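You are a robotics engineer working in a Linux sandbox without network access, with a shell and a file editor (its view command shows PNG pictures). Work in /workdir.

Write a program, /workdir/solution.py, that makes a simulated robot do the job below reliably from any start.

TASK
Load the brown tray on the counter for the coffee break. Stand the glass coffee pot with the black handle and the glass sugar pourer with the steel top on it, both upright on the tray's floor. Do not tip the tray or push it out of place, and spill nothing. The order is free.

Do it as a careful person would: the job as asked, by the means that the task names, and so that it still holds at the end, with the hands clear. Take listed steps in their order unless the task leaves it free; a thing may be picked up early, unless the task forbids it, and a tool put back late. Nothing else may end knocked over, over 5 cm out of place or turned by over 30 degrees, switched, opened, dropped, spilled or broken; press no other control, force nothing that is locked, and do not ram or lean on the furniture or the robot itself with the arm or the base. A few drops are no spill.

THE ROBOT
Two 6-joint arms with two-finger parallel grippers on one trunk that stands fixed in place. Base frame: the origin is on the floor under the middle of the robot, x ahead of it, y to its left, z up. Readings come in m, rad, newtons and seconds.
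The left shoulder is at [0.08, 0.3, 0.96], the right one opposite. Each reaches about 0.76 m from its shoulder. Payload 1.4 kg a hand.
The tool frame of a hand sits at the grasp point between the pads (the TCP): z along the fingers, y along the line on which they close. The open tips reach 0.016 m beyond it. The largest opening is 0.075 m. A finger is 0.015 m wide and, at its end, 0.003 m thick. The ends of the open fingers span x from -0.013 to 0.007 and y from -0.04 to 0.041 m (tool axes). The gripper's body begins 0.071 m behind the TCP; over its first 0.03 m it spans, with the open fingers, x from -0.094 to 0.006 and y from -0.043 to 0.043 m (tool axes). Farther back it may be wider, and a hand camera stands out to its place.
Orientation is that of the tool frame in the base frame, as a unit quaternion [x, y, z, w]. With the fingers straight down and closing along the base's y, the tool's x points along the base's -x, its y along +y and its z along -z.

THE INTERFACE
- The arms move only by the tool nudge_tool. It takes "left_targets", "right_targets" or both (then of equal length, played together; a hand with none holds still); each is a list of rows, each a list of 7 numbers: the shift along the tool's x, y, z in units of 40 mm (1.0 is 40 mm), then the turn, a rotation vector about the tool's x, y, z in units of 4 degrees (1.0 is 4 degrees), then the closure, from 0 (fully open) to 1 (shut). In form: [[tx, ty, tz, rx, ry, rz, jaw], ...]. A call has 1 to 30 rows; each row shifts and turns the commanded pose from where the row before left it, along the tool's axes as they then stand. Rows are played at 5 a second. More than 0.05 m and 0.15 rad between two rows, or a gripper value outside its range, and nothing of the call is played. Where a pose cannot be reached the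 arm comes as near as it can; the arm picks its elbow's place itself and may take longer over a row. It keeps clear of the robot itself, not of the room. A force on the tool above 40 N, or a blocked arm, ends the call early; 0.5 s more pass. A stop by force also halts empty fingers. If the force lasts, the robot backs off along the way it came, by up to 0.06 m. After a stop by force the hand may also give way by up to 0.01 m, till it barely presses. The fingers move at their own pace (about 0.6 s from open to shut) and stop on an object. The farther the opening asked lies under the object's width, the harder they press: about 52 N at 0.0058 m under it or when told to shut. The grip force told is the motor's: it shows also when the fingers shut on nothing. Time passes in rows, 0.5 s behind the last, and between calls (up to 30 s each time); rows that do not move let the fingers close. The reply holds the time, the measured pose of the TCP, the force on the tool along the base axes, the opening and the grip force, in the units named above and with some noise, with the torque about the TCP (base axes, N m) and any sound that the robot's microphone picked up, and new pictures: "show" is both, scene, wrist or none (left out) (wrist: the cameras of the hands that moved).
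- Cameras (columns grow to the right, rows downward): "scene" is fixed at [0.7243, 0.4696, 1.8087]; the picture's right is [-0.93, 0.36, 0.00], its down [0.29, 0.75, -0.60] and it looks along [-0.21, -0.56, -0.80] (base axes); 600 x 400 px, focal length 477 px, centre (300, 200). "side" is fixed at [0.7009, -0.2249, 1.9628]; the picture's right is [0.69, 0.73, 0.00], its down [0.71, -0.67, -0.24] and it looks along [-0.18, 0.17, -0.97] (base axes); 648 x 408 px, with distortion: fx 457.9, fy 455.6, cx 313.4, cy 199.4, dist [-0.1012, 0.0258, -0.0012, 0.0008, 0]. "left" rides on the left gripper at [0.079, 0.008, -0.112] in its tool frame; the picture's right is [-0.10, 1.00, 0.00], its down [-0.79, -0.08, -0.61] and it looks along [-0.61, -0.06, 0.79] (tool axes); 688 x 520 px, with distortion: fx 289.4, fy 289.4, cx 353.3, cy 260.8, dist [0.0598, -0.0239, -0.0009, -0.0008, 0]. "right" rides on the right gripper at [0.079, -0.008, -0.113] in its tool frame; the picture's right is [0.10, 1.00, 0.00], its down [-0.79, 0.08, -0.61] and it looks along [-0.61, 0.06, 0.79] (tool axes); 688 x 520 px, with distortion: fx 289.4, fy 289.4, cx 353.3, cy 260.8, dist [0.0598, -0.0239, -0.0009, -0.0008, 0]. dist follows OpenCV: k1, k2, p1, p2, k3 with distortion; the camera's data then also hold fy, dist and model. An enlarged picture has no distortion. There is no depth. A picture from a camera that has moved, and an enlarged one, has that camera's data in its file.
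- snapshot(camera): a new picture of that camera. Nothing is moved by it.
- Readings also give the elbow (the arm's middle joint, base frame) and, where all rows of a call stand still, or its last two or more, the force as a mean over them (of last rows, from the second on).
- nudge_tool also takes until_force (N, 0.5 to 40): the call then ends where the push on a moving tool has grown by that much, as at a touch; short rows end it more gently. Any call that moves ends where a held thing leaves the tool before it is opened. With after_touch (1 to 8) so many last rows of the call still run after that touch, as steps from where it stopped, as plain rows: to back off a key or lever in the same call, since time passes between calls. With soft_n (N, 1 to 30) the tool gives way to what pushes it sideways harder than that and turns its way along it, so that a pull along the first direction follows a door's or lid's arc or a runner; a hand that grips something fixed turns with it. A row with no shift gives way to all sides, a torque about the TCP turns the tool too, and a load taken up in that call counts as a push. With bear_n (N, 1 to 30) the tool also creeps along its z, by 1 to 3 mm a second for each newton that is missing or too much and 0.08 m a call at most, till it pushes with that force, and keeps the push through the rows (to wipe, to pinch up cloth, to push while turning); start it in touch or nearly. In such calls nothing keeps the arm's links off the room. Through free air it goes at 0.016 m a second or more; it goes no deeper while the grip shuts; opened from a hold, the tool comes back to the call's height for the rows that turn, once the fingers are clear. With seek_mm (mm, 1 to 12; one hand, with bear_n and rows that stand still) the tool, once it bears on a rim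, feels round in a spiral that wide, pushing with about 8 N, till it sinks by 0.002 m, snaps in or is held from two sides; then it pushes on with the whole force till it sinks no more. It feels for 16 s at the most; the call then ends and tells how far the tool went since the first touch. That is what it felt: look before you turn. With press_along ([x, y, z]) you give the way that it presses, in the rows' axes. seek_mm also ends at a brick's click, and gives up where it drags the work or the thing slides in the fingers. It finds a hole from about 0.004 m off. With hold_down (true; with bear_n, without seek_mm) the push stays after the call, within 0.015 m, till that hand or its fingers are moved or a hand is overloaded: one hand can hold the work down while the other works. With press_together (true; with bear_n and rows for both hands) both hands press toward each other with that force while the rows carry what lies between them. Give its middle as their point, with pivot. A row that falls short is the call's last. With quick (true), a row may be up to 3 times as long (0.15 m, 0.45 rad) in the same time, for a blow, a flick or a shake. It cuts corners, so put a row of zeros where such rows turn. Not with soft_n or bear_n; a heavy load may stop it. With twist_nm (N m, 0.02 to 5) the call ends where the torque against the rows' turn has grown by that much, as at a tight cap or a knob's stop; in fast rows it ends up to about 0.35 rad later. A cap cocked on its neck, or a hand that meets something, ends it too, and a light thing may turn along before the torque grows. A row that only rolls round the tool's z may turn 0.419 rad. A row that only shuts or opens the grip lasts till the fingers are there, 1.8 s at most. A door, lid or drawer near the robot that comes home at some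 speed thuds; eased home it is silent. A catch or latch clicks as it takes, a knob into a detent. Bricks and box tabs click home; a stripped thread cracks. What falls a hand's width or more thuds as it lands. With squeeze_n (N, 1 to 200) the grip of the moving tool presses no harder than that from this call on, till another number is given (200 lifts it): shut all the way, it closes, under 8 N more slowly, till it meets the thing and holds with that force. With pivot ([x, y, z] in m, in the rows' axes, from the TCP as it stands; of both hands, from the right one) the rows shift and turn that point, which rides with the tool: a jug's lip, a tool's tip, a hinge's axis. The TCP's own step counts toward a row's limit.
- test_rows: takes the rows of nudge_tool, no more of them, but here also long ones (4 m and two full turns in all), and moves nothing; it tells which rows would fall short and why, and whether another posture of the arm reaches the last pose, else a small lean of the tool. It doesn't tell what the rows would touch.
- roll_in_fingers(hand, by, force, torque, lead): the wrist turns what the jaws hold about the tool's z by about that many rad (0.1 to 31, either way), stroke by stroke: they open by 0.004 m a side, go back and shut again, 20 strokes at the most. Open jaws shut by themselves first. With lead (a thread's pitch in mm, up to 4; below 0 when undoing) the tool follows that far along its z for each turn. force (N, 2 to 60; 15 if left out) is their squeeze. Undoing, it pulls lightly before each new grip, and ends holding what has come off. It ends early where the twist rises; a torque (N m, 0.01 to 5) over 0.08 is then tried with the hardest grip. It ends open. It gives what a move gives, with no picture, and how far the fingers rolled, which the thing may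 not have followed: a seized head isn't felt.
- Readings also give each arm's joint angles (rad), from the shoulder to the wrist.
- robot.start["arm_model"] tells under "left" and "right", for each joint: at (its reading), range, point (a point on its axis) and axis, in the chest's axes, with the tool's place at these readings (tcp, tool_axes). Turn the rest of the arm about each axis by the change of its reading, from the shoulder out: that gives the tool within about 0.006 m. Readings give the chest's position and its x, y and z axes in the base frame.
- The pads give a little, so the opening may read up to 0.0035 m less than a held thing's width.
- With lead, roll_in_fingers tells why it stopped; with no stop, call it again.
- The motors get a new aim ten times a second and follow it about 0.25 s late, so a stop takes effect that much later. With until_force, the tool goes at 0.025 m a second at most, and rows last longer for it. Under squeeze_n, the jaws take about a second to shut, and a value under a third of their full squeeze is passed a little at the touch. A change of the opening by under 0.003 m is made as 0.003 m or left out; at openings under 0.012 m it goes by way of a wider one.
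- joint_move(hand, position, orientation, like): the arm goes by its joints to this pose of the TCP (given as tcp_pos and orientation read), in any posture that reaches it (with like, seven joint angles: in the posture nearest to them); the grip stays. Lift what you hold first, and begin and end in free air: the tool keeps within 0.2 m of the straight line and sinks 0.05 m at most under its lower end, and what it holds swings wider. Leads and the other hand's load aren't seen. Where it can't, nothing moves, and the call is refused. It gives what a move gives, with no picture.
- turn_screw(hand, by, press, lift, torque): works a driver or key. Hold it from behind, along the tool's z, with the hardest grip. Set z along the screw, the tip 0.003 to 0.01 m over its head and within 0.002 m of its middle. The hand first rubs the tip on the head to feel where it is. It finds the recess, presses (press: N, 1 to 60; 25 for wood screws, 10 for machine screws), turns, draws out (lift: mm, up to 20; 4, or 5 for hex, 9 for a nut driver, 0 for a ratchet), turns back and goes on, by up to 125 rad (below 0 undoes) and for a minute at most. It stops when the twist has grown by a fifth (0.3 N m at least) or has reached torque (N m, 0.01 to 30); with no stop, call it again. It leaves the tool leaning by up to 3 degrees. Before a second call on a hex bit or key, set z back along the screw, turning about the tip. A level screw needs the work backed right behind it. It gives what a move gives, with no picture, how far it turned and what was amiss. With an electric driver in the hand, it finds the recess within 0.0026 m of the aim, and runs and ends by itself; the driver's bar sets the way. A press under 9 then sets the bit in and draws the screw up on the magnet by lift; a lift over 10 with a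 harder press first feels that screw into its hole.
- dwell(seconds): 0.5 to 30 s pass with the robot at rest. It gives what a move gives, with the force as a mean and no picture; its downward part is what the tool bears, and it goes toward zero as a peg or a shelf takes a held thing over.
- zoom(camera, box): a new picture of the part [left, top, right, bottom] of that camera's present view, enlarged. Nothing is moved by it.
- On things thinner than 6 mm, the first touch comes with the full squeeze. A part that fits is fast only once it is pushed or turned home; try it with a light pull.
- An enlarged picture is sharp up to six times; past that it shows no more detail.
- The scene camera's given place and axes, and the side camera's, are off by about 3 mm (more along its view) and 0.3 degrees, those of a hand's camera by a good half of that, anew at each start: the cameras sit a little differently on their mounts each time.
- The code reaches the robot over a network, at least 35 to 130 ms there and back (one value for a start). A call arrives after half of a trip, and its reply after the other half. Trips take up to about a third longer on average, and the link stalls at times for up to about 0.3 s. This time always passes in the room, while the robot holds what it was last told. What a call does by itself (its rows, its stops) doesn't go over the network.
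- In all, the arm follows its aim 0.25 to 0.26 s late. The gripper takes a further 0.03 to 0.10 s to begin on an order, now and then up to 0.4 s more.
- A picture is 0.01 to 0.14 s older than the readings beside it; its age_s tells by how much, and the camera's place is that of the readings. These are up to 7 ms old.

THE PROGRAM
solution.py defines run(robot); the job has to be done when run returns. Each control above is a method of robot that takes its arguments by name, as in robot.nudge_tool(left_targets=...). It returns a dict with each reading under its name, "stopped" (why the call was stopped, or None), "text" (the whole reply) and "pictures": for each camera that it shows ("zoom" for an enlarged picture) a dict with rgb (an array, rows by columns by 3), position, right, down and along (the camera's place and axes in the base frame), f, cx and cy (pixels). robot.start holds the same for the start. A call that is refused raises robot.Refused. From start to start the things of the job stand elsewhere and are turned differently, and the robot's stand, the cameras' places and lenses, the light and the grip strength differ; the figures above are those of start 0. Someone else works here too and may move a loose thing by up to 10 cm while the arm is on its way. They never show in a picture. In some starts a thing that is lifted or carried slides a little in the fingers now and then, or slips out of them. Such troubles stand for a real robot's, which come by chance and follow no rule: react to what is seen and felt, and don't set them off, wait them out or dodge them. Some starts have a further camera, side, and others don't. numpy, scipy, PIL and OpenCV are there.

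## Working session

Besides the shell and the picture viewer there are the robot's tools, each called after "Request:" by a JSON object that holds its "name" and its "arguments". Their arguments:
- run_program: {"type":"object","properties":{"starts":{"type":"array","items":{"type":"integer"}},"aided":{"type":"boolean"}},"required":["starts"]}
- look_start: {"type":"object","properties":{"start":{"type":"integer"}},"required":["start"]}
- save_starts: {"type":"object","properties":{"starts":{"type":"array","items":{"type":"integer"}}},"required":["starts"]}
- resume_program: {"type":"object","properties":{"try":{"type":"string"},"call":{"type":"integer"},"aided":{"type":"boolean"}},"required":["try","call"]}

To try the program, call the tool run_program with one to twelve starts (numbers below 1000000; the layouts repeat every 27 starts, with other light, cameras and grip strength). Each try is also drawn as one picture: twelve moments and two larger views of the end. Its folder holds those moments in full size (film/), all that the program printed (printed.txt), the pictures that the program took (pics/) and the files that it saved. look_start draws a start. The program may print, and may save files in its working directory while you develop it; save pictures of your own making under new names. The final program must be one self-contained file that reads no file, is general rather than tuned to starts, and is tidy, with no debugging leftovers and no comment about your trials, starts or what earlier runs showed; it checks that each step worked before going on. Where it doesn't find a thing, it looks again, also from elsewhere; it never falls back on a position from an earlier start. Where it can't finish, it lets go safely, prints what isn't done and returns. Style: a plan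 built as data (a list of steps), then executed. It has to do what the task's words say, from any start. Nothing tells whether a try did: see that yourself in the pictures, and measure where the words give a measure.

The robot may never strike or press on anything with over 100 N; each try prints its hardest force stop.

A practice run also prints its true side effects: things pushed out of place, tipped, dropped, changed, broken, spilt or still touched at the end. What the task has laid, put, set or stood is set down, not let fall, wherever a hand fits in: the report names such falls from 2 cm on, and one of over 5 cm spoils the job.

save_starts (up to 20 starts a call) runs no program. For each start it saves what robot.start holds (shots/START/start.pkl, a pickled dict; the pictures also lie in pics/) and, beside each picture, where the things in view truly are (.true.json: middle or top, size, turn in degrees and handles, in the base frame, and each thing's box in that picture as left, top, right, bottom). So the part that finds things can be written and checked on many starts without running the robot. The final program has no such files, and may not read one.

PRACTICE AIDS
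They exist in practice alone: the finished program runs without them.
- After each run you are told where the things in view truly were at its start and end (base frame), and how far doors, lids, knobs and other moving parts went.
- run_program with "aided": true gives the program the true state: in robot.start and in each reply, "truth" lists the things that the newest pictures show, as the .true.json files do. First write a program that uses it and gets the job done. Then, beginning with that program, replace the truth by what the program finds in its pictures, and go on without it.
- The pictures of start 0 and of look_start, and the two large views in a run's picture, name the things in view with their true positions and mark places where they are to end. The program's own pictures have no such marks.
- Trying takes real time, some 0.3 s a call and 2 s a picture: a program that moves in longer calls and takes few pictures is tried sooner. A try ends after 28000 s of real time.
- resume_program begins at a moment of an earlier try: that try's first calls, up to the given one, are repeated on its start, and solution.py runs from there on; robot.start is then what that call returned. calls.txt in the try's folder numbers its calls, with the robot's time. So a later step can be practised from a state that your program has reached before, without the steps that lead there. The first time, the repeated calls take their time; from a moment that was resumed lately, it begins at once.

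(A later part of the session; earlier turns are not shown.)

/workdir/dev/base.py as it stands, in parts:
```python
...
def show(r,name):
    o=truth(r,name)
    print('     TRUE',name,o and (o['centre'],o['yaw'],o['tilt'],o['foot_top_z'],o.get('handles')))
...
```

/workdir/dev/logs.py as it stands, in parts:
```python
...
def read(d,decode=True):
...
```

```bash
cd /workdir/dev; python3 - <<'E'
v=open('vision.py').read()
if not v.startswith('"""'):
    v='''"""Stands the glass coffee pot and the sugar pourer upright on the floor of the brown tray.

The tray and the two things are found by fitting their outlines to the pictures of the fixed cameras.
Each hand comes up to its thing by its own camera, grips it, carries it low over the rim, sets it down
and lets go. The plan is a list of steps; a step that finds something amiss raises a Setback, and the
plan is taken up again from what the cameras then show.
"""
'''+v
open('vision.py','w').write(v)
E
./build.sh final; python3 -m pyflakes ../solution.py 2>&1 | head; python3 - <<'E'
import ast,re,collections
s=open('/workdir/solution.py').read(); t=ast.parse(s)
names=set()
for n in ast.walk(t):
    if isinstance(n,(ast.FunctionDef,ast.ClassDef)): names.add(n.name)
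    if isinstance(n,ast.Name) and isinstance(n.ctx,ast.Store): names.add(n.id)
    if isinstance(n,ast.alias): names.add((n.asname or n.name).split('.')[0])
    if isinstance(n,ast.Attribute) and isinstance(n.ctx,ast.Store): names.add(n.attr)
print('used once:',[n for n in names if len(re.findall(r'\b'+n+r'\b',s))<2])
print('lines',s.count('\n'),'longest',max(map(len,s.splitlines())))
print(re.findall(r'.*(?:open\(|truth|pickle|trial|debug|\bstart \d).*',s))
E
python3 mock.py "[(7,0.3),(0,0.0)]"; mkdir -p v7; cp vision.py arm.py job.py v7/; md5sum ../solution.py
```

```text
python3.13: No module named pyflakes
used once: ['__matmul__']
lines 1156 longest 126
[]
put_in: trouble
put_in: trouble
Both things stand on the tray.
7 30 calls 78 s [array([16., 16.]), array([17., 16.])]
Both things stand on the tray.
0 27 calls 77 s [array([13., 19.]), array([15., 16.])]
91e50999ead11f54abcc0cc27566c509  ../solution.py
```

Request:
{"name": "run_program", "arguments": {"starts": [1080,2161,3242,4323,5404,6485,7566,8647,9728,10809,11890,12971]}}

```text
start 1080: the program ran to its end; ended at 225 s after 119 calls; force stops 0; side effects: none; picture: runs/041_start1080/film.png
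truly, at the start (base frame, m): glass carafe middle [0.652, 0.14, 0.982], turned 180.0 degrees; fruit tray middle [0.683, -0.11, 0.925], turned 106.0 degrees; sugar pourer middle [0.647, -0.36, 0.977], turned 160.0 degrees; dishwasher start key middle [0.524, -0.156, 0.826], slid to -0.0 (shut 0.0, open 0.002); dishwasher cancel key middle [0.524, -0.086, 0.826], slid to -0.0 (shut 0.0, open 0.002)
truly, at the end (base frame, m): glass carafe middle [0.669, -0.066, 0.986], turned 168.0 degrees; fruit tray middle [0.683, -0.11, 0.925], turned 106.0 degrees; sugar pourer middle [0.659, -0.175, 0.981], turned -164.0 degrees; dishwasher start key middle [0.524, -0.156, 0.826], slid to -0.0 (shut 0.0, open 0.002); dishwasher cancel key middle [0.524, -0.086, 0.826], slid to -0.0 (shut 0.0, open 0.002)
truly, parts that move: dishwasher start key slides from 0 (shut) to 2 (open) mm: -0 at the start, -0 to -0 on the way, -0 at the end; dishwasher cancel key slides from 0 (shut) to 2 (open) mm: -0 at the start, -0 to -0 on the way, -0 at the end; carafe brewer lid turns from 0 (shut) to 75 (open) degrees: -0 at the start, -0 to -0 on the way, -0 at the end; carafe brewer sixteen oz key slides from 0 (shut) to 2 (open) mm: -0 at the start, -0 to -0 on the way, -0 at the end; carafe brewer twenty-two oz key slides from 0 (shut) to 2 (open) mm: -0 at the start, -0 to -0 on the way, -0 at the end; carafe brewer twelve oz key slides from 0 (shut) to 2 (open) mm: -0 at the start, -0 to -0 on the way, -0 at the end; pod brewer lid turns from 0 (shut) to 75 (open) degrees: -0 at the start, -0 to -0 on the way, -0 at the end; pod brewer six oz key slides from 0 (shut) to 2 (open) mm: -0 at the start, -0 to -0 on the way, -0 at the end
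approach: the coffee pot has moved
Both things stand on the tray.

start 2161: the program ran to its end; ended at 181 s after 93 calls; force stops 0; side effects: none; picture: runs/041_start2161/film.png
truly, at the start (base frame, m): glass carafe middle [0.602, 0.19, 0.982], turned 180.0 degrees; fruit tray middle [0.622, -0.036, 0.925], turned -20.0 degrees; sugar pourer middle [0.717, -0.29, 0.977], turned -114.0 degrees; dishwasher start key middle [0.474, -0.106, 0.826], slid to -0.0 (shut 0.0, open 0.002); dishwasher cancel key middle [0.474, -0.036, 0.826], slid to -0.0 (shut 0.0, open 0.002)
truly, at the end (base frame, m): glass carafe middle [0.638, -0.012, 0.986], turned 142.0 degrees; fruit tray middle [0.622, -0.036, 0.925], turned -20.0 degrees; sugar pourer middle [0.553, -0.064, 0.981], turned -90.0 degrees; dishwasher start key middle [0.474, -0.106, 0.826], slid to -0.0 (shut 0.0, open 0.002); dishwasher cancel key middle [0.474, -0.036, 0.826], slid to -0.0 (shut 0.0, open 0.002)
truly, parts that move: dishwasher start key slides from 0 (shut) to 2 (open) mm: -0 at the start, -0 to -0 on the way, -0 at the end; dishwasher cancel key slides from 0 (shut) to 2 (open) mm: -0 at the start, -0 to -0 on the way, -0 at the end; carafe brewer lid turns from 0 (shut) to 75 (open) degrees: -0 at the start, -0 to -0 on the way, -0 at the end; carafe brewer twelve oz key slides from 0 (shut) to 2 (open) mm: -0 at the start, -0 to -0 on the way, -0 at the end; carafe brewer sixteen oz key slides from 0 (shut) to 2 (open) mm: -0 at the start, -0 to -0 on the way, -0 at the end; carafe brewer twenty-two oz key slides from 0 (shut) to 2 (open) mm: -0 at the start, -0 to -0 on the way, -0 at the end; pod brewer lid turns from 0 (shut) to 75 (open) degrees: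 -0 at the start, -0 to -0 on the way, -0 at the end; pod brewer six oz key slides from 0 (shut) to 2 (open) mm: -0 at the start, -0 to -0 on the way, -0 at the end
Both things stand on the tray.

start 3242: the program ran to its end; ended at 297 s after 160 calls; force stops 0; side effects: none; picture: runs/041_start3242/film.png
truly, at the start (base frame, m): glass carafe middle [0.602, 0.14, 0.982], turned 180.0 degrees; fruit tray middle [0.61, -0.072, 0.925], turned -173.0 degrees; sugar pourer middle [0.662, -0.303, 0.977], turned -25.0 degrees; dishwasher start key middle [0.474, -0.156, 0.826], slid to -0.0 (shut 0.0, open 0.002); dishwasher cancel key middle [0.474, -0.086, 0.826], slid to -0.0 (shut 0.0, open 0.002)
truly, at the end (base frame, m): glass carafe middle [0.616, -0.035, 0.986], turned 163.0 degrees; fruit tray middle [0.61, -0.072, 0.925], turned -173.0 degrees; sugar pourer middle [0.559, -0.123, 0.981], turned -2.0 degrees; dishwasher start key middle [0.474, -0.156, 0.826], slid to -0.0 (shut 0.0, open 0.002); dishwasher cancel key middle [0.474, -0.086, 0.826], slid to -0.0 (shut 0.0, open 0.002)
truly, parts that move: dishwasher start key slides from 0 (shut) to 2 (open) mm: -0 at the start, -0 to -0 on the way, -0 at the end; dishwasher cancel key slides from 0 (shut) to 2 (open) mm: -0 at the start, -0 to -0 on the way, -0 at the end; carafe brewer lid turns from 0 (shut) to 75 (open) degrees: -0 at the start, -0 to -0 on the way, -0 at the end; carafe brewer twelve oz key slides from 0 (shut) to 2 (open) mm: -0 at the start, -0 to -0 on the way, -0 at the end; carafe brewer sixteen oz key slides from 0 (shut) to 2 (open) mm: -0 at the start, -0 to -0 on the way, -0 at the end; carafe brewer twenty-two oz key slides from 0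 (shut) to 2 (open) mm: -0 at the start, -0 to -0 on the way, -0 at the end; pod brewer lid turns from 0 (shut) to 75 (open) degrees: -0 at the start, -0 to -0 on the way, -0 at the end; pod brewer six oz key slides from 0 (shut) to 2 (open) mm: -0 at the start, -0 to -0 on the way, -0 at the end
approach: the coffee pot has moved
put_in: stopped in row 10 (left hand): the held thing left the tool; the commanded pose is now the measured one
Both things stand on the tray.

start 4323: the program ran to its end; ended at 203 s after 107 calls; force stops 0; side effects: none; picture: runs/041_start4323/film.png
truly, at the start (base frame, m): glass carafe middle [0.602, 0.19, 0.982], turned 180.0 degrees; fruit tray middle [0.64, -0.03, 0.925], turned -90.0 degrees; sugar pourer middle [0.689, -0.225, 0.977], turned -28.0 degrees; dishwasher start key middle [0.474, -0.106, 0.826], slid to -0.0 (shut 0.0, open 0.002); dishwasher cancel key middle [0.474, -0.036, 0.826], slid to -0.0 (shut 0.0, open 0.002)
truly, at the end (base frame, m): glass carafe middle [0.642, 0.012, 0.986], turned 151.0 degrees; fruit tray middle [0.64, -0.03, 0.925], turned -90.0 degrees; sugar pourer middle [0.594, -0.086, 0.981], turned -12.0 degrees; dishwasher start key middle [0.474, -0.106, 0.826], slid to -0.0 (shut 0.0, open 0.002); dishwasher cancel key middle [0.474, -0.036, 0.826], slid to -0.0 (shut 0.0, open 0.002)
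truly, parts that move: dishwasher start key slides from 0 (shut) to 2 (open) mm: -0 at the start, -0 to -0 on the way, -0 at the end; dishwasher cancel key slides from 0 (shut) to 2 (open) mm: -0 at the start, -0 to -0 on the way, -0 at the end; carafe brewer lid turns from 0 (shut) to 75 (open) degrees: -0 at the start, -0 to -0 on the way, -0 at the end; pod brewer lid turns from 0 (shut) to 75 (open) degrees: -0 at the start, -0 to -0 on the way, -0 at the end; pod carousel rack turns from 0 (shut) to 360 (open) degrees: -0 at the start, -0 to -0 on the way, -0 at the end
approach: the sugar pourer has moved
Both things stand on the tray.

start 5404: the program ran to its end; ended at 209 s after 112 calls; force stops 0; side effects: none; picture: runs/041_start5404/film.png
truly, at the start (base frame, m): glass carafe middle [0.602, 0.14, 0.982], turned 180.0 degrees; fruit tray middle [0.649, -0.212, 0.925], turned 0.0 degrees; sugar pourer middle [0.666, -0.397, 0.977], turned -177.0 degrees; dishwasher start key middle [0.474, -0.156, 0.826], slid to -0.0 (shut 0.0, open 0.002); dishwasher cancel key middle [0.474, -0.086, 0.826], slid to -0.0 (shut 0.0, open 0.002)
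truly, at the end (base frame, m): glass carafe middle [0.644, -0.174, 0.986], turned 155.0 degrees; fruit tray middle [0.649, -0.212, 0.925], turned 0.0 degrees; sugar pourer middle [0.59, -0.26, 0.981], turned -160.0 degrees; dishwasher start key middle [0.474, -0.156, 0.826], slid to -0.0 (shut 0.0, open 0.002); dishwasher cancel key middle [0.474, -0.086, 0.826], slid to -0.0 (shut 0.0, open 0.002)
truly, parts that move: dishwasher start key slides from 0 (shut) to 2 (open) mm: -0 at the start, -0 to -0 on the way, -0 at the end; dishwasher cancel key slides from 0 (shut) to 2 (open) mm: -0 at the start, -0 to -0 on the way, -0 at the end; carafe brewer lid turns from 0 (shut) to 75 (open) degrees: -0 at the start, -0 to -0 on the way, -0 at the end; carafe brewer twenty-two oz key slides from 0 (shut) to 2 (open) mm: -0 at the start, -0 to -0 on the way, -0 at the end; pod brewer lid turns from 0 (shut) to 75 (open) degrees: -0 at the start, -0 to -0 on the way, -0 at the end; carafe brewer sixteen oz key slides from 0 (shut) to 2 (open) mm: -0 at the start, -0 to -0 on the way, -0 at the end; carafe brewer twelve oz key slides from 0 (shut) to 2 (open) mm: -0 at the start, -0 to -0 on the way, -0 at the end; pod brewer six oz key slides from 0 (shut) to 2 (open) mm: -0 at the start, -0 to -0 on the way, -0 at the end
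approach: the coffee pot has moved
Both things stand on the tray.

start 6485: the program ran to its end; ended at 217 s after 111 calls; force stops 0; side effects: none; picture: runs/041_start6485/film.png
truly, at the start (base frame, m): glass carafe middle [0.602, 0.14, 0.982], turned 180.0 degrees; fruit tray middle [0.616, -0.094, 0.925], turned -7.0 degrees; sugar pourer middle [0.564, -0.356, 0.977], turned -140.0 degrees; dishwasher start key middle [0.474, -0.156, 0.826], slid to -0.0 (shut 0.0, open 0.002); dishwasher cancel key middle [0.474, -0.086, 0.826], slid to -0.0 (shut 0.0, open 0.002)
truly, at the end (base frame, m): glass carafe middle [0.631, -0.066, 0.986], turned 152.0 degrees; fruit tray middle [0.616, -0.094, 0.925], turned -7.0 degrees; sugar pourer middle [0.557, -0.133, 0.981], turned -111.0 degrees; dishwasher start key middle [0.474, -0.156, 0.826], slid to -0.0 (shut 0.0, open 0.002); dishwasher cancel key middle [0.474, -0.086, 0.826], slid to -0.0 (shut 0.0, open 0.002)
truly, parts that move: dishwasher start key slides from 0 (shut) to 2 (open) mm: -0 at the start, -0 to -0 on the way, -0 at the end; dishwasher cancel key slides from 0 (shut) to 2 (open) mm: -0 at the start, -0 to -0 on the way, -0 at the end; carafe brewer lid turns from 0 (shut) to 75 (open) degrees: -0 at the start, -0 to -0 on the way, -0 at the end; carafe brewer twelve oz key slides from 0 (shut) to 2 (open) mm: -0 at the start, -0 to -0 on the way, -0 at the end; carafe brewer sixteen oz key slides from 0 (shut) to 2 (open) mm: -0 at the start, -0 to -0 on the way, -0 at the end; carafe brewer twenty-two oz key slides from 0 (shut) to 2 (open) mm: -0 at the start, -0 to -0 on the way, -0 at the end; pod brewer lid turns from 0 (shut) to 75 (open) degrees: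 -0 at the start, -0 to -0 on the way, -0 at the end; pod brewer six oz key slides from 0 (shut) to 2 (open) mm: -0 at the start, -0 to -0 on the way, -0 at the end
approach: the sugar pourer has moved
Both things stand on the tray.

start 7566: the program ran to its end; ended at 260 s after 139 calls; force stops 0; side effects: none; picture: runs/041_start7566/film.png
truly, at the start (base frame, m): glass carafe middle [0.602, 0.19, 0.982], turned 180.0 degrees; fruit tray middle [0.662, -0.014, 0.925], turned -89.0 degrees; sugar pourer middle [0.614, -0.352, 0.977], turned -18.0 degrees; dishwasher start key middle [0.474, -0.106, 0.826], slid to -0.0 (shut 0.0, open 0.002); dishwasher cancel key middle [0.474, -0.036, 0.826], slid to -0.0 (shut 0.0, open 0.002)
truly, at the end (base frame, m): glass carafe middle [0.665, 0.026, 0.986], turned 153.0 degrees; fruit tray middle [0.662, -0.014, 0.925], turned -89.0 degrees; sugar pourer middle [0.615, -0.071, 0.981], turned 2.0 degrees; dishwasher start key middle [0.474, -0.106, 0.826], slid to -0.0 (shut 0.0, open 0.002); dishwasher cancel key middle [0.474, -0.036, 0.826], slid to -0.0 (shut 0.0, open 0.002)
truly, parts that move: dishwasher start key slides from 0 (shut) to 2 (open) mm: -0 at the start, -0 to -0 on the way, -0 at the end; dishwasher cancel key slides from 0 (shut) to 2 (open) mm: -0 at the start, -0 to -0 on the way, -0 at the end; carafe brewer lid turns from 0 (shut) to 75 (open) degrees: -0 at the start, -0 to -0 on the way, -0 at the end; carafe brewer twelve oz key slides from 0 (shut) to 2 (open) mm: -0 at the start, -0 to -0 on the way, -0 at the end; carafe brewer sixteen oz key slides from 0 (shut) to 2 (open) mm: -0 at the start, -0 to -0 on the way, -0 at the end; carafe brewer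 twenty-two oz key slides from 0 (shut) to 2 (open) mm: -0 at the start, -0 to -0 on the way, -0 at the end; pod brewer lid turns from 0 (shut) to 75 (open) degrees: -0 at the start, -0 to -0 on the way, -0 at the end; pod brewer six oz key slides from 0 (shut) to 2 (open) mm: -0 at the start, -0 to -0 on the way, -0 at the end
bring_near: stopped in row 9 (right hand): the held thing left the tool; the commanded pose is now the measured one
approach: the sugar pourer has moved
Both things stand on the tray.

start 8647: the program ran to its end; ended at 219 s after 115 calls; force stops 0; side effects: none; picture: runs/041_start8647/film.png
truly, at the start (base frame, m): glass carafe middle [0.602, 0.24, 0.982], turned 180.0 degrees; fruit tray middle [0.624, 0.041, 0.925], turned 176.0 degrees; sugar pourer middle [0.584, -0.148, 0.977], turned -95.0 degrees; dishwasher start key middle [0.474, -0.056, 0.826], slid to -0.0 (shut 0.0, open 0.002); dishwasher cancel key middle [0.474, 0.014, 0.826], slid to -0.0 (shut 0.0, open 0.002); spoon middle [0.726, -0.518, 0.751], turned -80.0 degrees
truly, at the end (base frame, m): glass carafe middle [0.632, 0.072, 0.986], turned 155.0 degrees; fruit tray middle [0.624, 0.041, 0.925], turned 176.0 degrees; sugar pourer middle [0.568, -0.001, 0.981], turned -72.0 degrees; dishwasher start key middle [0.474, -0.056, 0.826], slid to -0.0 (shut 0.0, open 0.002); dishwasher cancel key middle [0.474, 0.014, 0.826], slid to -0.0 (shut 0.0, open 0.002)
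truly, parts that move: dishwasher start key slides from 0 (shut) to 2 (open) mm: -0 at the start, -0 to -0 on the way, -0 at the end; dishwasher cancel key slides from 0 (shut) to 2 (open) mm: -0 at the start, -0 to -0 on the way, -0 at the end; carafe brewer lid turns from 0 (shut) to 75 (open) degrees: -0 at the start, -0 to -0 on the way, -0 at the end; carafe brewer twelve oz key slides from 0 (shut) to 2 (open) mm: -0 at the start, -0 to -0 on the way, -0 at the end; carafe brewer sixteen oz key slides from 0 (shut) to 2 (open) mm: -0 at the start, -0 to -0 on the way, -0 at the end; carafe brewer twenty-two oz key slides from 0 (shut) to 2 (open) mm: -0 at the start, -0 to -0 on the way, -0 at the end; pod brewer lid turns from 0 (shut) to 75 (open) degrees: -0 at the start, -0 to -0 on the way, -0 at the end; pod brewer six oz key slides from 0 (shut) to 2 (open) mm: -0 at the start, -0 to -0 on the way, -0 at the end
approach: the sugar pourer has moved
Both things stand on the tray.

start 9728: the program ran to its end; ended at 197 s after 108 calls; force stops 0; side effects: none; picture: runs/041_start9728/film.png
truly, at the start (base frame, m): glass carafe middle [0.602, 0.24, 0.982], turned 180.0 degrees; fruit tray middle [0.638, -0.02, 0.925], turned -171.0 degrees; sugar pourer middle [0.605, -0.234, 0.977], turned 123.0 degrees; dishwasher start key middle [0.474, -0.056, 0.826], slid to -0.0 (shut 0.0, open 0.002); dishwasher cancel key middle [0.474, 0.014, 0.826], slid to -0.0 (shut 0.0, open 0.002); spoon middle [0.726, -0.518, 0.751], turned -80.0 degrees
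truly, at the end (base frame, m): glass carafe middle [0.643, 0.009, 0.986], turned 165.0 degrees; fruit tray middle [0.638, -0.02, 0.925], turned -171.0 degrees; sugar pourer middle [0.59, -0.072, 0.981], turned 142.0 degrees; dishwasher start key middle [0.474, -0.056, 0.826], slid to -0.0 (shut 0.0, open 0.002); dishwasher cancel key middle [0.474, 0.014, 0.826], slid to -0.0 (shut 0.0, open 0.002)
truly, parts that move: dishwasher start key slides from 0 (shut) to 2 (open) mm: -0 at the start, -0 to -0 on the way, -0 at the end; dishwasher cancel key slides from 0 (shut) to 2 (open) mm: -0 at the start, -0 to -0 on the way, -0 at the end; carafe brewer lid turns from 0 (shut) to 75 (open) degrees: -0 at the start, -0 to -0 on the way, -0 at the end; pod brewer lid turns from 0 (shut) to 75 (open) degrees: -0 at the start, -0 to -0 on the way, -0 at the end; carafe brewer twenty-two oz key slides from 0 (shut) to 2 (open) mm: -0 at the start, -0 to -0 on the way, -0 at the end; carafe brewer sixteen oz key slides from 0 (shut) to 2 (open) mm: -0 at the start, -0 to -0 on the way, -0 at the end; carafe brewer twelve oz key slides from 0 (shut) to 2 (open) mm: -0 at the start, -0 to -0 on the way, -0 at the end; pod brewer six oz key slides from 0 (shut) to 2 (open) mm: -0 at the start, -0 to -0 on the way, -0 at the end
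approach: the coffee pot has moved
Both things stand on the tray.

start 10809: the program ran to its end; ended at 159 s after 83 calls; force stops 0; side effects: none; picture: runs/041_start10809/film.png
truly, at the start (base frame, m): glass carafe middle [0.602, 0.24, 0.982], turned 180.0 degrees; fruit tray middle [0.638, 0.003, 0.925], turned 179.0 degrees; sugar pourer middle [0.626, -0.193, 0.977], turned -99.0 degrees; dishwasher start key middle [0.474, -0.056, 0.826], slid to -0.0 (shut 0.0, open 0.002); dishwasher cancel key middle [0.474, 0.014, 0.826], slid to -0.0 (shut 0.0, open 0.002); spoon middle [0.726, -0.518, 0.751], turned -80.0 degrees
truly, at the end (base frame, m): glass carafe middle [0.646, 0.03, 0.986], turned 160.0 degrees; fruit tray middle [0.638, 0.003, 0.925], turned 179.0 degrees; sugar pourer middle [0.582, -0.043, 0.981], turned -82.0 degrees; dishwasher start key middle [0.474, -0.056, 0.826], slid to -0.0 (shut 0.0, open 0.002); dishwasher cancel key middle [0.474, 0.014, 0.826], slid to -0.0 (shut 0.0, open 0.002)
truly, parts that move: dishwasher start key slides from 0 (shut) to 2 (open) mm: -0 at the start, -0 to -0 on the way, -0 at the end; dishwasher cancel key slides from 0 (shut) to 2 (open) mm: -0 at the start, -0 to -0 on the way, -0 at the end; carafe brewer lid turns from 0 (shut) to 75 (open) degrees: -0 at the start, -0 to -0 on the way, -0 at the end; carafe brewer twelve oz key slides from 0 (shut) to 2 (open) mm: -0 at the start, -0 to -0 on the way, -0 at the end; carafe brewer sixteen oz key slides from 0 (shut) to 2 (open) mm: -0 at the start, -0 to -0 on the way, -0 at the end; carafe brewer twenty-two oz key slides from 0 (shut) to 2 (open) mm: -0 at the start, -0 to -0 on the way, -0 at the end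; pod brewer lid turns from 0 (shut) to 75 (open) degrees: -0 at the start, -0 to -0 on the way, -0 at the end; pod brewer six oz key slides from 0 (shut) to 2 (open) mm: -0 at the start, -0 to -0 on the way, -0 at the end
Both things stand on the tray.

start 11890: the program ran to its end; ended at 172 s after 92 calls; force stops 0; side effects: none; picture: runs/041_start11890/film.png
truly, at the start (base frame, m): glass carafe middle [0.602, 0.19, 0.982], turned 180.0 degrees; fruit tray middle [0.611, -0.092, 0.925], turned 4.0 degrees; sugar pourer middle [0.567, -0.274, 0.977], turned -53.0 degrees; dishwasher start key middle [0.474, -0.106, 0.826], slid to -0.0 (shut 0.0, open 0.002); dishwasher cancel key middle [0.474, -0.036, 0.826], slid to -0.0 (shut 0.0, open 0.002)
truly, at the end (base frame, m): glass carafe middle [0.612, -0.065, 0.986], turned 166.0 degrees; fruit tray middle [0.611, -0.092, 0.925], turned 4.0 degrees; sugar pourer middle [0.555, -0.14, 0.981], turned -35.0 degrees; dishwasher start key middle [0.474, -0.106, 0.826], slid to -0.0 (shut 0.0, open 0.002); dishwasher cancel key middle [0.474, -0.036, 0.826], slid to -0.0 (shut 0.0, open 0.002)
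truly, parts that move: dishwasher start key slides from 0 (shut) to 2 (open) mm: -0 at the start, -0 to -0 on the way, -0 at the end; dishwasher cancel key slides from 0 (shut) to 2 (open) mm: -0 at the start, -0 to -0 on the way, -0 at the end; carafe brewer lid turns from 0 (shut) to 75 (open) degrees: -0 at the start, -0 to -0 on the way, -0 at the end; carafe brewer twelve oz key slides from 0 (shut) to 2 (open) mm: -0 at the start, -0 to -0 on the way, -0 at the end; carafe brewer sixteen oz key slides from 0 (shut) to 2 (open) mm: -0 at the start, -0 to -0 on the way, -0 at the end; carafe brewer twenty-two oz key slides from 0 (shut) to 2 (open) mm: -0 at the start, -0 to -0 on the way, -0 at the end; pod brewer lid turns from 0 (shut) to 75 (open) degrees: -0 at the start, -0 to -0 on the way, -0 at the end; pod brewer six oz key slides from 0 (shut) to 2 (open) mm: -0 at the start, -0 to -0 on the way, -0 at the end
Both things stand on the tray.

start 12971: the program ran to its end; ended at 157 s after 81 calls; force stops 0; side effects: none; picture: runs/041_start12971/film.png
truly, at the start (base frame, m): glass carafe middle [0.602, 0.19, 0.982], turned 180.0 degrees; fruit tray middle [0.633, -0.01, 0.925], turned -179.0 degrees; sugar pourer middle [0.632, -0.193, 0.977], turned -173.0 degrees; dishwasher start key middle [0.474, -0.106, 0.826], slid to -0.0 (shut 0.0, open 0.002); dishwasher cancel key middle [0.474, -0.036, 0.826], slid to -0.0 (shut 0.0, open 0.002)
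truly, at the end (base frame, m): glass carafe middle [0.643, 0.023, 0.986], turned 159.0 degrees; fruit tray middle [0.633, -0.01, 0.925], turned -180.0 degrees; sugar pourer middle [0.576, -0.055, 0.981], turned -156.0 degrees; dishwasher start key middle [0.474, -0.106, 0.826], slid to -0.0 (shut 0.0, open 0.002); dishwasher cancel key middle [0.474, -0.036, 0.826], slid to -0.0 (shut 0.0, open 0.002)
truly, parts that move: dishwasher start key slides from 0 (shut) to 2 (open) mm: -0 at the start, -0 to -0 on the way, -0 at the end; dishwasher cancel key slides from 0 (shut) to 2 (open) mm: -0 at the start, -0 to -0 on the way, -0 at the end; carafe brewer lid turns from 0 (shut) to 75 (open) degrees: -0 at the start, -0 to -0 on the way, -0 at the end; carafe brewer twelve oz key slides from 0 (shut) to 2 (open) mm: -0 at the start, -0 to -0 on the way, -0 at the end; carafe brewer sixteen oz key slides from 0 (shut) to 2 (open) mm: -0 at the start, -0 to -0 on the way, -0 at the end; carafe brewer twenty-two oz key slides from 0 (shut) to 2 (open) mm: -0 at the start, -0 to -0 on the way, -0 at the end; pod brewer lid turns from 0 (shut) to 75 (open) degrees: -0 at the start, -0 to -0 on the way, -0 at the end; pod brewer six oz key slides from 0 (shut) to 2 (open) mm: -0 at the start, -0 to -0 on the way, -0 at the end
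Both things stand on the tray.
```

```bash
cd /workdir/runs; ls 041_start3242 041_start3242/film | head -30; cat > ../dev/ends.py <<'E'
import sys,glob,cv2,numpy as np
ims=[]
for d in sorted(glob.glob('/workdir/runs/%s_*'%sys.argv[1])):
    f=cv2.imread(d+'/film.png'); im=cv2.resize(f[600:1000,20:620][40:400,90:450],(300,300),interpolation=cv2.INTER_AREA)
    cv2.putText(im,d.split('start')[-1],(4,18),0,.6,(0,0,255),2); ims.append(im)
while len(ims)%4: ims.append(np.zeros_like(ims[0]))
cv2.imwrite('/workdir/view/ends.png',np.vstack([np.hstack(ims[i:i+4]) for i in range(0,len(ims),4)]))
E
python3 ../dev/ends.py 041
```

```text
041_start3242:
calls.txt
film
film.png
pics
printed.txt
solution.py

041_start3242/film:
00_0s.png
01_17s.png
02_36s.png
03_61s.png
04_81s.png
05_100s.png
06_121s.png
07_145s.png
08_173s.png
09_218s.png
10_255s.png
11_297s.png
```

View /workdir/view/ends.png

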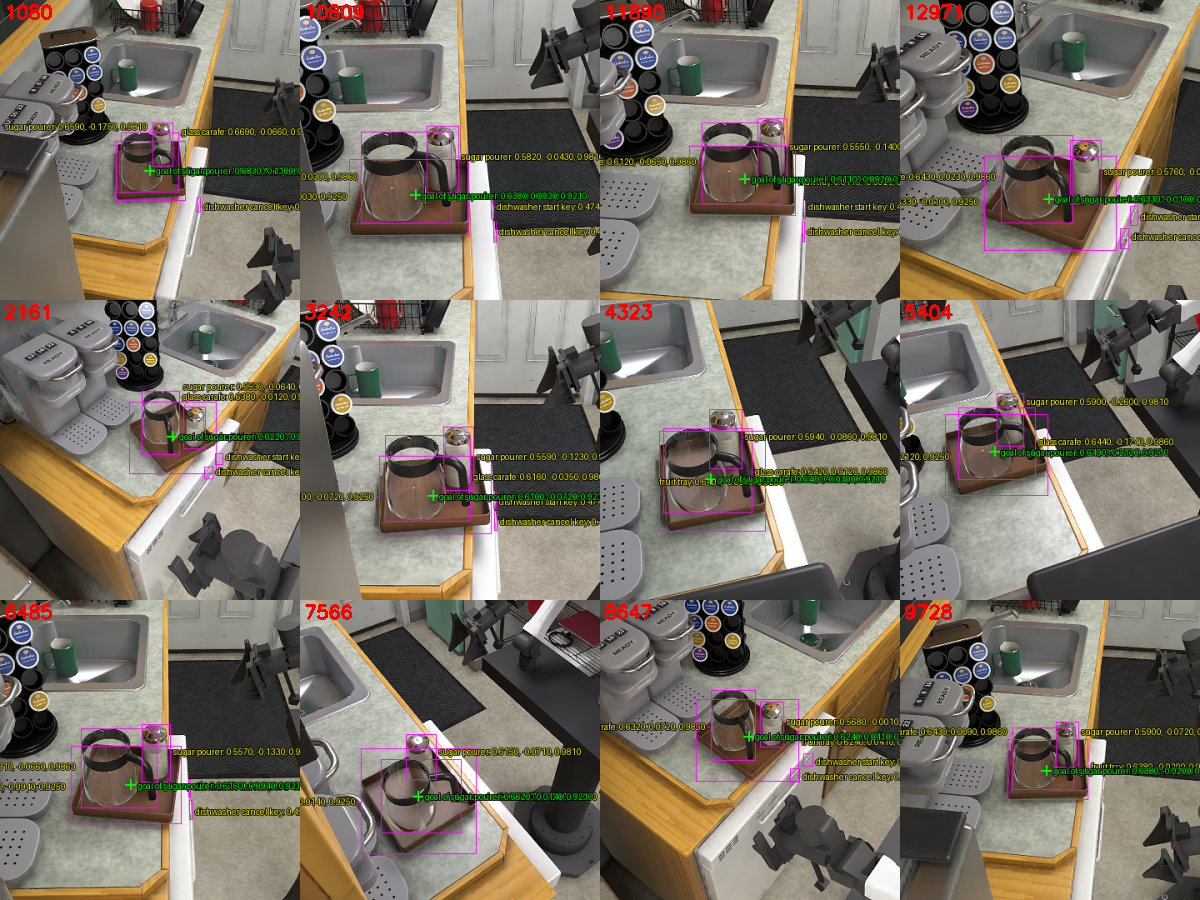

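Request:
{"name": "run_program", "arguments": {"starts": [14052,15133,16214,17295,18376,19457,20538,21619]}}

```text
start 14052: the program ran to its end; ended at 174 s after 91 calls; force stops 0; side effects: none; picture: runs/042_start14052/film.png
truly, at the start (base frame, m): glass carafe middle [0.602, 0.24, 0.982], turned 180.0 degrees; fruit tray middle [0.627, 0.006, 0.925], turned 5.0 degrees; sugar pourer middle [0.606, -0.224, 0.977], turned -76.0 degrees; dishwasher start key middle [0.474, -0.056, 0.826], slid to -0.0 (shut 0.0, open 0.002); dishwasher cancel key middle [0.474, 0.014, 0.826], slid to -0.0 (shut 0.0, open 0.002); spoon middle [0.726, -0.518, 0.751], turned -80.0 degrees
truly, at the end (base frame, m): glass carafe middle [0.633, 0.042, 0.986], turned 167.0 degrees; fruit tray middle [0.628, 0.006, 0.925], turned 5.0 degrees; sugar pourer middle [0.582, -0.04, 0.981], turned -53.0 degrees; dishwasher start key middle [0.474, -0.056, 0.826], slid to -0.0 (shut 0.0, open 0.002); dishwasher cancel key middle [0.474, 0.014, 0.826], slid to -0.0 (shut 0.0, open 0.002)
truly, parts that move: dishwasher start key slides from 0 (shut) to 2 (open) mm: -0 at the start, -0 to -0 on the way, -0 at the end; dishwasher cancel key slides from 0 (shut) to 2 (open) mm: -0 at the start, -0 to -0 on the way, -0 at the end; carafe brewer lid turns from 0 (shut) to 75 (open) degrees: -0 at the start, -0 to -0 on the way, -0 at the end; carafe brewer twelve oz key slides from 0 (shut) to 2 (open) mm: -0 at the start, -0 to -0 on the way, -0 at the end; carafe brewer sixteen oz key slides from 0 (shut) to 2 (open) mm: -0 at the start, -0 to -0 on the way, -0 at the end; carafe brewer twenty-two oz key slides from 0 (shut) to 2 (open) mm: -0 at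 the start, -0 to -0 on the way, -0 at the end; pod brewer lid turns from 0 (shut) to 75 (open) degrees: -0 at the start, -0 to -0 on the way, -0 at the end; pod brewer six oz key slides from 0 (shut) to 2 (open) mm: -0 at the start, -0 to -0 on the way, -0 at the end
Both things stand on the tray.

start 15133: the program ran to its end; ended at 167 s after 90 calls; force stops 0; side effects: none; picture: runs/042_start15133/film.png
truly, at the start (base frame, m): glass carafe middle [0.602, 0.19, 0.982], turned 180.0 degrees; fruit tray middle [0.626, -0.051, 0.925], turned -169.0 degrees; sugar pourer middle [0.567, -0.355, 0.977], turned 3.0 degrees; dishwasher start key middle [0.474, -0.106, 0.826], slid to -0.0 (shut 0.0, open 0.002); dishwasher cancel key middle [0.474, -0.036, 0.826], slid to -0.0 (shut 0.0, open 0.002)
truly, at the end (base frame, m): glass carafe middle [0.631, -0.015, 0.986], turned 170.0 degrees; fruit tray middle [0.626, -0.051, 0.925], turned -169.0 degrees; sugar pourer middle [0.585, -0.104, 0.981], turned 33.0 degrees; dishwasher start key middle [0.474, -0.106, 0.826], slid to -0.0 (shut 0.0, open 0.002); dishwasher cancel key middle [0.474, -0.036, 0.826], slid to -0.0 (shut 0.0, open 0.002)
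truly, parts that move: dishwasher start key slides from 0 (shut) to 2 (open) mm: -0 at the start, -0 to -0 on the way, -0 at the end; dishwasher cancel key slides from 0 (shut) to 2 (open) mm: -0 at the start, -0 to -0 on the way, -0 at the end; carafe brewer lid turns from 0 (shut) to 75 (open) degrees: -0 at the start, -0 to -0 on the way, -0 at the end; carafe brewer twelve oz key slides from 0 (shut) to 2 (open) mm: -0 at the start, -0 to -0 on the way, -0 at the end; carafe brewer sixteen oz key slides from 0 (shut) to 2 (open) mm: -0 at the start, -0 to -0 on the way, -0 at the end; carafe brewer twenty-two oz key slides from 0 (shut) to 2 (open) mm: -0 at the start, -0 to -0 on the way, -0 at the end; pod brewer lid turns from 0 (shut) to 75 (open) degrees: -0 at the start, -0 to -0 on the way, -0 at the end; pod brewer six oz key slides from 0 (shut) to 2 (open) mm: -0 at the start, -0 to -0 on the way, -0 at the end
Both things stand on the tray.

start 16214: the program ran to its end; ended at 192 s after 105 calls; force stops 0; side effects: none; picture: runs/042_start16214/film.png
truly, at the start (base frame, m): glass carafe middle [0.602, 0.24, 0.982], turned 180.0 degrees; fruit tray middle [0.603, 0.021, 0.925], turned 94.0 degrees; sugar pourer middle [0.584, -0.167, 0.977], turned -85.0 degrees; dishwasher start key middle [0.474, -0.056, 0.826], slid to -0.0 (shut 0.0, open 0.002); dishwasher cancel key middle [0.474, 0.014, 0.826], slid to -0.0 (shut 0.0, open 0.002)
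truly, at the end (base frame, m): glass carafe middle [0.603, 0.063, 0.986], turned 160.0 degrees; fruit tray middle [0.604, 0.021, 0.925], turned 94.0 degrees; sugar pourer middle [0.569, -0.041, 0.981], turned -70.0 degrees; dishwasher start key middle [0.474, -0.056, 0.826], slid to -0.0 (shut 0.0, open 0.002); dishwasher cancel key middle [0.474, 0.014, 0.826], slid to -0.0 (shut 0.0, open 0.002)
truly, parts that move: dishwasher start key slides from 0 (shut) to 2 (open) mm: -0 at the start, -0 to -0 on the way, -0 at the end; dishwasher cancel key slides from 0 (shut) to 2 (open) mm: -0 at the start, -0 to -0 on the way, -0 at the end; carafe brewer lid turns from 0 (shut) to 75 (open) degrees: -0 at the start, -0 to -0 on the way, -0 at the end; carafe brewer twelve oz key slides from 0 (shut) to 2 (open) mm: -0 at the start, -0 to -0 on the way, -0 at the end; carafe brewer sixteen oz key slides from 0 (shut) to 2 (open) mm: -0 at the start, -0 to -0 on the way, -0 at the end; carafe brewer twenty-two oz key slides from 0 (shut) to 2 (open) mm: -0 at the start, -0 to -0 on the way, -0 at the end; pod brewer lid turns from 0 (shut) to 75 (open) degrees: -0 at the start, -0 to -0 on the way, -0 at the end; pod brewer six oz key slides from 0 (shut) to 2 (open) mm: -0 at the start, -0 to -0 on the way, -0 at the end
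approach: the coffee pot has moved
Both things stand on the tray.

start 17295: the program ran to its end; ended at 194 s after 103 calls; force stops 0; side effects: none; picture: runs/042_start17295/film.png
truly, at the start (base frame, m): glass carafe middle [0.652, 0.19, 0.982], turned 180.0 degrees; fruit tray middle [0.67, -0.069, 0.925], turned 93.0 degrees; sugar pourer middle [0.615, -0.258, 0.977], turned 104.0 degrees; dishwasher start key middle [0.524, -0.106, 0.826], slid to -0.0 (shut 0.0, open 0.002); dishwasher cancel key middle [0.524, -0.036, 0.826], slid to -0.0 (shut 0.0, open 0.002)
truly, at the end (base frame, m): glass carafe middle [0.67, -0.023, 0.986], turned 156.0 degrees; fruit tray middle [0.67, -0.069, 0.925], turned 93.0 degrees; sugar pourer middle [0.632, -0.13, 0.981], turned 121.0 degrees; dishwasher start key middle [0.524, -0.106, 0.826], slid to -0.0 (shut 0.0, open 0.002); dishwasher cancel key middle [0.524, -0.036, 0.826], slid to -0.0 (shut 0.0, open 0.002)
truly, parts that move: dishwasher start key slides from 0 (shut) to 2 (open) mm: -0 at the start, -0 to -0 on the way, -0 at the end; dishwasher cancel key slides from 0 (shut) to 2 (open) mm: -0 at the start, -0 to -0 on the way, -0 at the end; carafe brewer lid turns from 0 (shut) to 75 (open) degrees: -0 at the start, -0 to -0 on the way, -0 at the end; carafe brewer sixteen oz key slides from 0 (shut) to 2 (open) mm: -0 at the start, -0 to -0 on the way, -0 at the end; carafe brewer twelve oz key slides from 0 (shut) to 2 (open) mm: -0 at the start, -0 to -0 on the way, -0 at the end; carafe brewer twenty-two oz key slides from 0 (shut) to 2 (open) mm: -0 at the start, -0 to -0 on the way, -0 at the end; pod brewer lid turns from 0 (shut) to 75 (open) degrees: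 -0 at the start, -0 to -0 on the way, -0 at the end; pod brewer six oz key slides from 0 (shut) to 2 (open) mm: -0 at the start, -0 to -0 on the way, -0 at the end
approach: the coffee pot has moved
Both things stand on the tray.

start 18376: the program ran to its end; ended at 175 s after 90 calls; force stops 0; side effects: none; picture: runs/042_start18376/film.png
truly, at the start (base frame, m): glass carafe middle [0.602, 0.19, 0.982], turned 180.0 degrees; fruit tray middle [0.637, -0.015, 0.925], turned 179.0 degrees; sugar pourer middle [0.572, -0.378, 0.977], turned 9.0 degrees; dishwasher start key middle [0.474, -0.106, 0.826], slid to -0.0 (shut 0.0, open 0.002); dishwasher cancel key middle [0.474, -0.036, 0.826], slid to -0.0 (shut 0.0, open 0.002)
truly, at the end (base frame, m): glass carafe middle [0.648, 0.015, 0.986], turned 159.0 degrees; fruit tray middle [0.637, -0.015, 0.925], turned 179.0 degrees; sugar pourer middle [0.58, -0.056, 0.981], turned 43.0 degrees; dishwasher start key middle [0.474, -0.106, 0.826], slid to -0.0 (shut 0.0, open 0.002); dishwasher cancel key middle [0.474, -0.036, 0.826], slid to -0.0 (shut 0.0, open 0.002)
truly, parts that move: dishwasher start key slides from 0 (shut) to 2 (open) mm: -0 at the start, -0 to -0 on the way, -0 at the end; dishwasher cancel key slides from 0 (shut) to 2 (open) mm: -0 at the start, -0 to -0 on the way, -0 at the end; carafe brewer lid turns from 0 (shut) to 75 (open) degrees: -0 at the start, -0 to -0 on the way, -0 at the end; carafe brewer twelve oz key slides from 0 (shut) to 2 (open) mm: -0 at the start, -0 to -0 on the way, -0 at the end; carafe brewer sixteen oz key slides from 0 (shut) to 2 (open) mm: -0 at the start, -0 to -0 on the way, -0 at the end; carafe brewer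 twenty-two oz key slides from 0 (shut) to 2 (open) mm: -0 at the start, -0 to -0 on the way, -0 at the end; pod brewer lid turns from 0 (shut) to 75 (open) degrees: -0 at the start, -0 to -0 on the way, -0 at the end; pod brewer six oz key slides from 0 (shut) to 2 (open) mm: -0 at the start, -0 to -0 on the way, -0 at the end
Both things stand on the tray.

start 19457: the program ran to its end; ended at 170 s after 91 calls; force stops 0; side effects: none; picture: runs/042_start19457/film.png
truly, at the start (base frame, m): glass carafe middle [0.602, 0.19, 0.982], turned 180.0 degrees; fruit tray middle [0.659, -0.019, 0.925], turned -86.0 degrees; sugar pourer middle [0.641, -0.334, 0.977], turned 62.0 degrees; dishwasher start key middle [0.474, -0.106, 0.826], slid to -0.0 (shut 0.0, open 0.002); dishwasher cancel key middle [0.474, -0.036, 0.826], slid to -0.0 (shut 0.0, open 0.002)
truly, at the end (base frame, m): glass carafe middle [0.657, 0.028, 0.986], turned 159.0 degrees; fruit tray middle [0.659, -0.019, 0.925], turned -86.0 degrees; sugar pourer middle [0.618, -0.077, 0.981], turned 91.0 degrees; dishwasher start key middle [0.474, -0.106, 0.826], slid to -0.0 (shut 0.0, open 0.002); dishwasher cancel key middle [0.474, -0.036, 0.826], slid to -0.0 (shut 0.0, open 0.002)
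truly, parts that move: dishwasher start key slides from 0 (shut) to 2 (open) mm: -0 at the start, -0 to -0 on the way, -0 at the end; dishwasher cancel key slides from 0 (shut) to 2 (open) mm: -0 at the start, -0 to -0 on the way, -0 at the end; carafe brewer lid turns from 0 (shut) to 75 (open) degrees: -0 at the start, -0 to -0 on the way, -0 at the end; carafe brewer twelve oz key slides from 0 (shut) to 2 (open) mm: -0 at the start, -0 to -0 on the way, -0 at the end; carafe brewer sixteen oz key slides from 0 (shut) to 2 (open) mm: -0 at the start, -0 to -0 on the way, -0 at the end; carafe brewer twenty-two oz key slides from 0 (shut) to 2 (open) mm: -0 at the start, -0 to -0 on the way, -0 at the end; pod brewer lid turns from 0 (shut) to 75 (open) degrees: -0 at the start, -0 to -0 on the way, -0 at the end; pod brewer six oz key slides from 0 (shut) to 2 (open) mm: -0 at the start, -0 to -0 on the way, -0 at the end
Both things stand on the tray.

start 20538: the program ran to its end; ended at 185 s after 97 calls; force stops 0; side effects: none; picture: runs/042_start20538/film.png
truly, at the start (base frame, m): glass carafe middle [0.602, 0.19, 0.982], turned 180.0 degrees; fruit tray middle [0.625, -0.069, 0.925], turned 93.0 degrees; sugar pourer middle [0.577, -0.375, 0.977], turned -80.0 degrees; dishwasher start key middle [0.474, -0.106, 0.826], slid to -0.0 (shut 0.0, open 0.002); dishwasher cancel key middle [0.474, -0.036, 0.826], slid to -0.0 (shut 0.0, open 0.002)
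truly, at the end (base frame, m): glass carafe middle [0.622, -0.026, 0.986], turned 154.0 degrees; fruit tray middle [0.625, -0.069, 0.925], turned 93.0 degrees; sugar pourer middle [0.582, -0.127, 0.981], turned -56.0 degrees; dishwasher start key middle [0.474, -0.106, 0.826], slid to -0.0 (shut 0.0, open 0.002); dishwasher cancel key middle [0.474, -0.036, 0.826], slid to -0.0 (shut 0.0, open 0.002)
truly, parts that move: dishwasher start key slides from 0 (shut) to 2 (open) mm: -0 at the start, -0 to -0 on the way, -0 at the end; dishwasher cancel key slides from 0 (shut) to 2 (open) mm: -0 at the start, -0 to -0 on the way, -0 at the end; carafe brewer lid turns from 0 (shut) to 75 (open) degrees: -0 at the start, -0 to -0 on the way, -0 at the end; pod brewer lid turns from 0 (shut) to 75 (open) degrees: -0 at the start, -0 to -0 on the way, -0 at the end; pod carousel rack turns from 0 (shut) to 360 (open) degrees: -0 at the start, -0 to -0 on the way, -0 at the end
Both things stand on the tray.

start 21619: the program ran to its end; ended at 217 s after 112 calls; force stops 0; side effects: none; picture: runs/042_start21619/film.png
truly, at the start (base frame, m): glass carafe middle [0.602, 0.24, 0.982], turned 180.0 degrees; fruit tray middle [0.633, -0.004, 0.925], turned -67.0 degrees; sugar pourer middle [0.607, -0.203, 0.977], turned 168.0 degrees; dishwasher start key middle [0.474, -0.056, 0.826], slid to -0.0 (shut 0.0, open 0.002); dishwasher cancel key middle [0.474, 0.014, 0.826], slid to -0.0 (shut 0.0, open 0.002); spoon middle [0.726, -0.518, 0.751], turned -80.0 degrees
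truly, at the end (base frame, m): glass carafe middle [0.618, 0.038, 0.986], turned 172.0 degrees; fruit tray middle [0.633, -0.004, 0.925], turned -67.0 degrees; sugar pourer middle [0.616, -0.074, 0.981], turned -136.0 degrees; dishwasher start key middle [0.474, -0.056, 0.826], slid to -0.0 (shut 0.0, open 0.002); dishwasher cancel key middle [0.474, 0.014, 0.826], slid to -0.0 (shut 0.0, open 0.002)
truly, parts that move: dishwasher start key slides from 0 (shut) to 2 (open) mm: -0 at the start, -0 to -0 on the way, -0 at the end; dishwasher cancel key slides from 0 (shut) to 2 (open) mm: -0 at the start, -0 to -0 on the way, -0 at the end; carafe brewer lid turns from 0 (shut) to 75 (open) degrees: -0 at the start, -0 to -0 on the way, -0 at the end; carafe brewer twelve oz key slides from 0 (shut) to 2 (open) mm: -0 at the start, -0 to -0 on the way, -0 at the end; carafe brewer sixteen oz key slides from 0 (shut) to 2 (open) mm: -0 at the start, -0 to -0 on the way, -0 at the end; carafe brewer twenty-two oz key slides from 0 (shut) to 2 (open) mm: -0 at the start, -0 to -0 on the way, -0 at the end; pod brewer lid turns from 0 (shut) to 75 (open) degrees: -0 at the start, -0 to -0 on the way, -0 at the end; pod brewer six oz key slides from 0 (shut) to 2 (open) mm: -0 at the start, -0 to -0 on the way, -0 at the end
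approach: the sugar pourer has moved
Both things stand on the tray.
```

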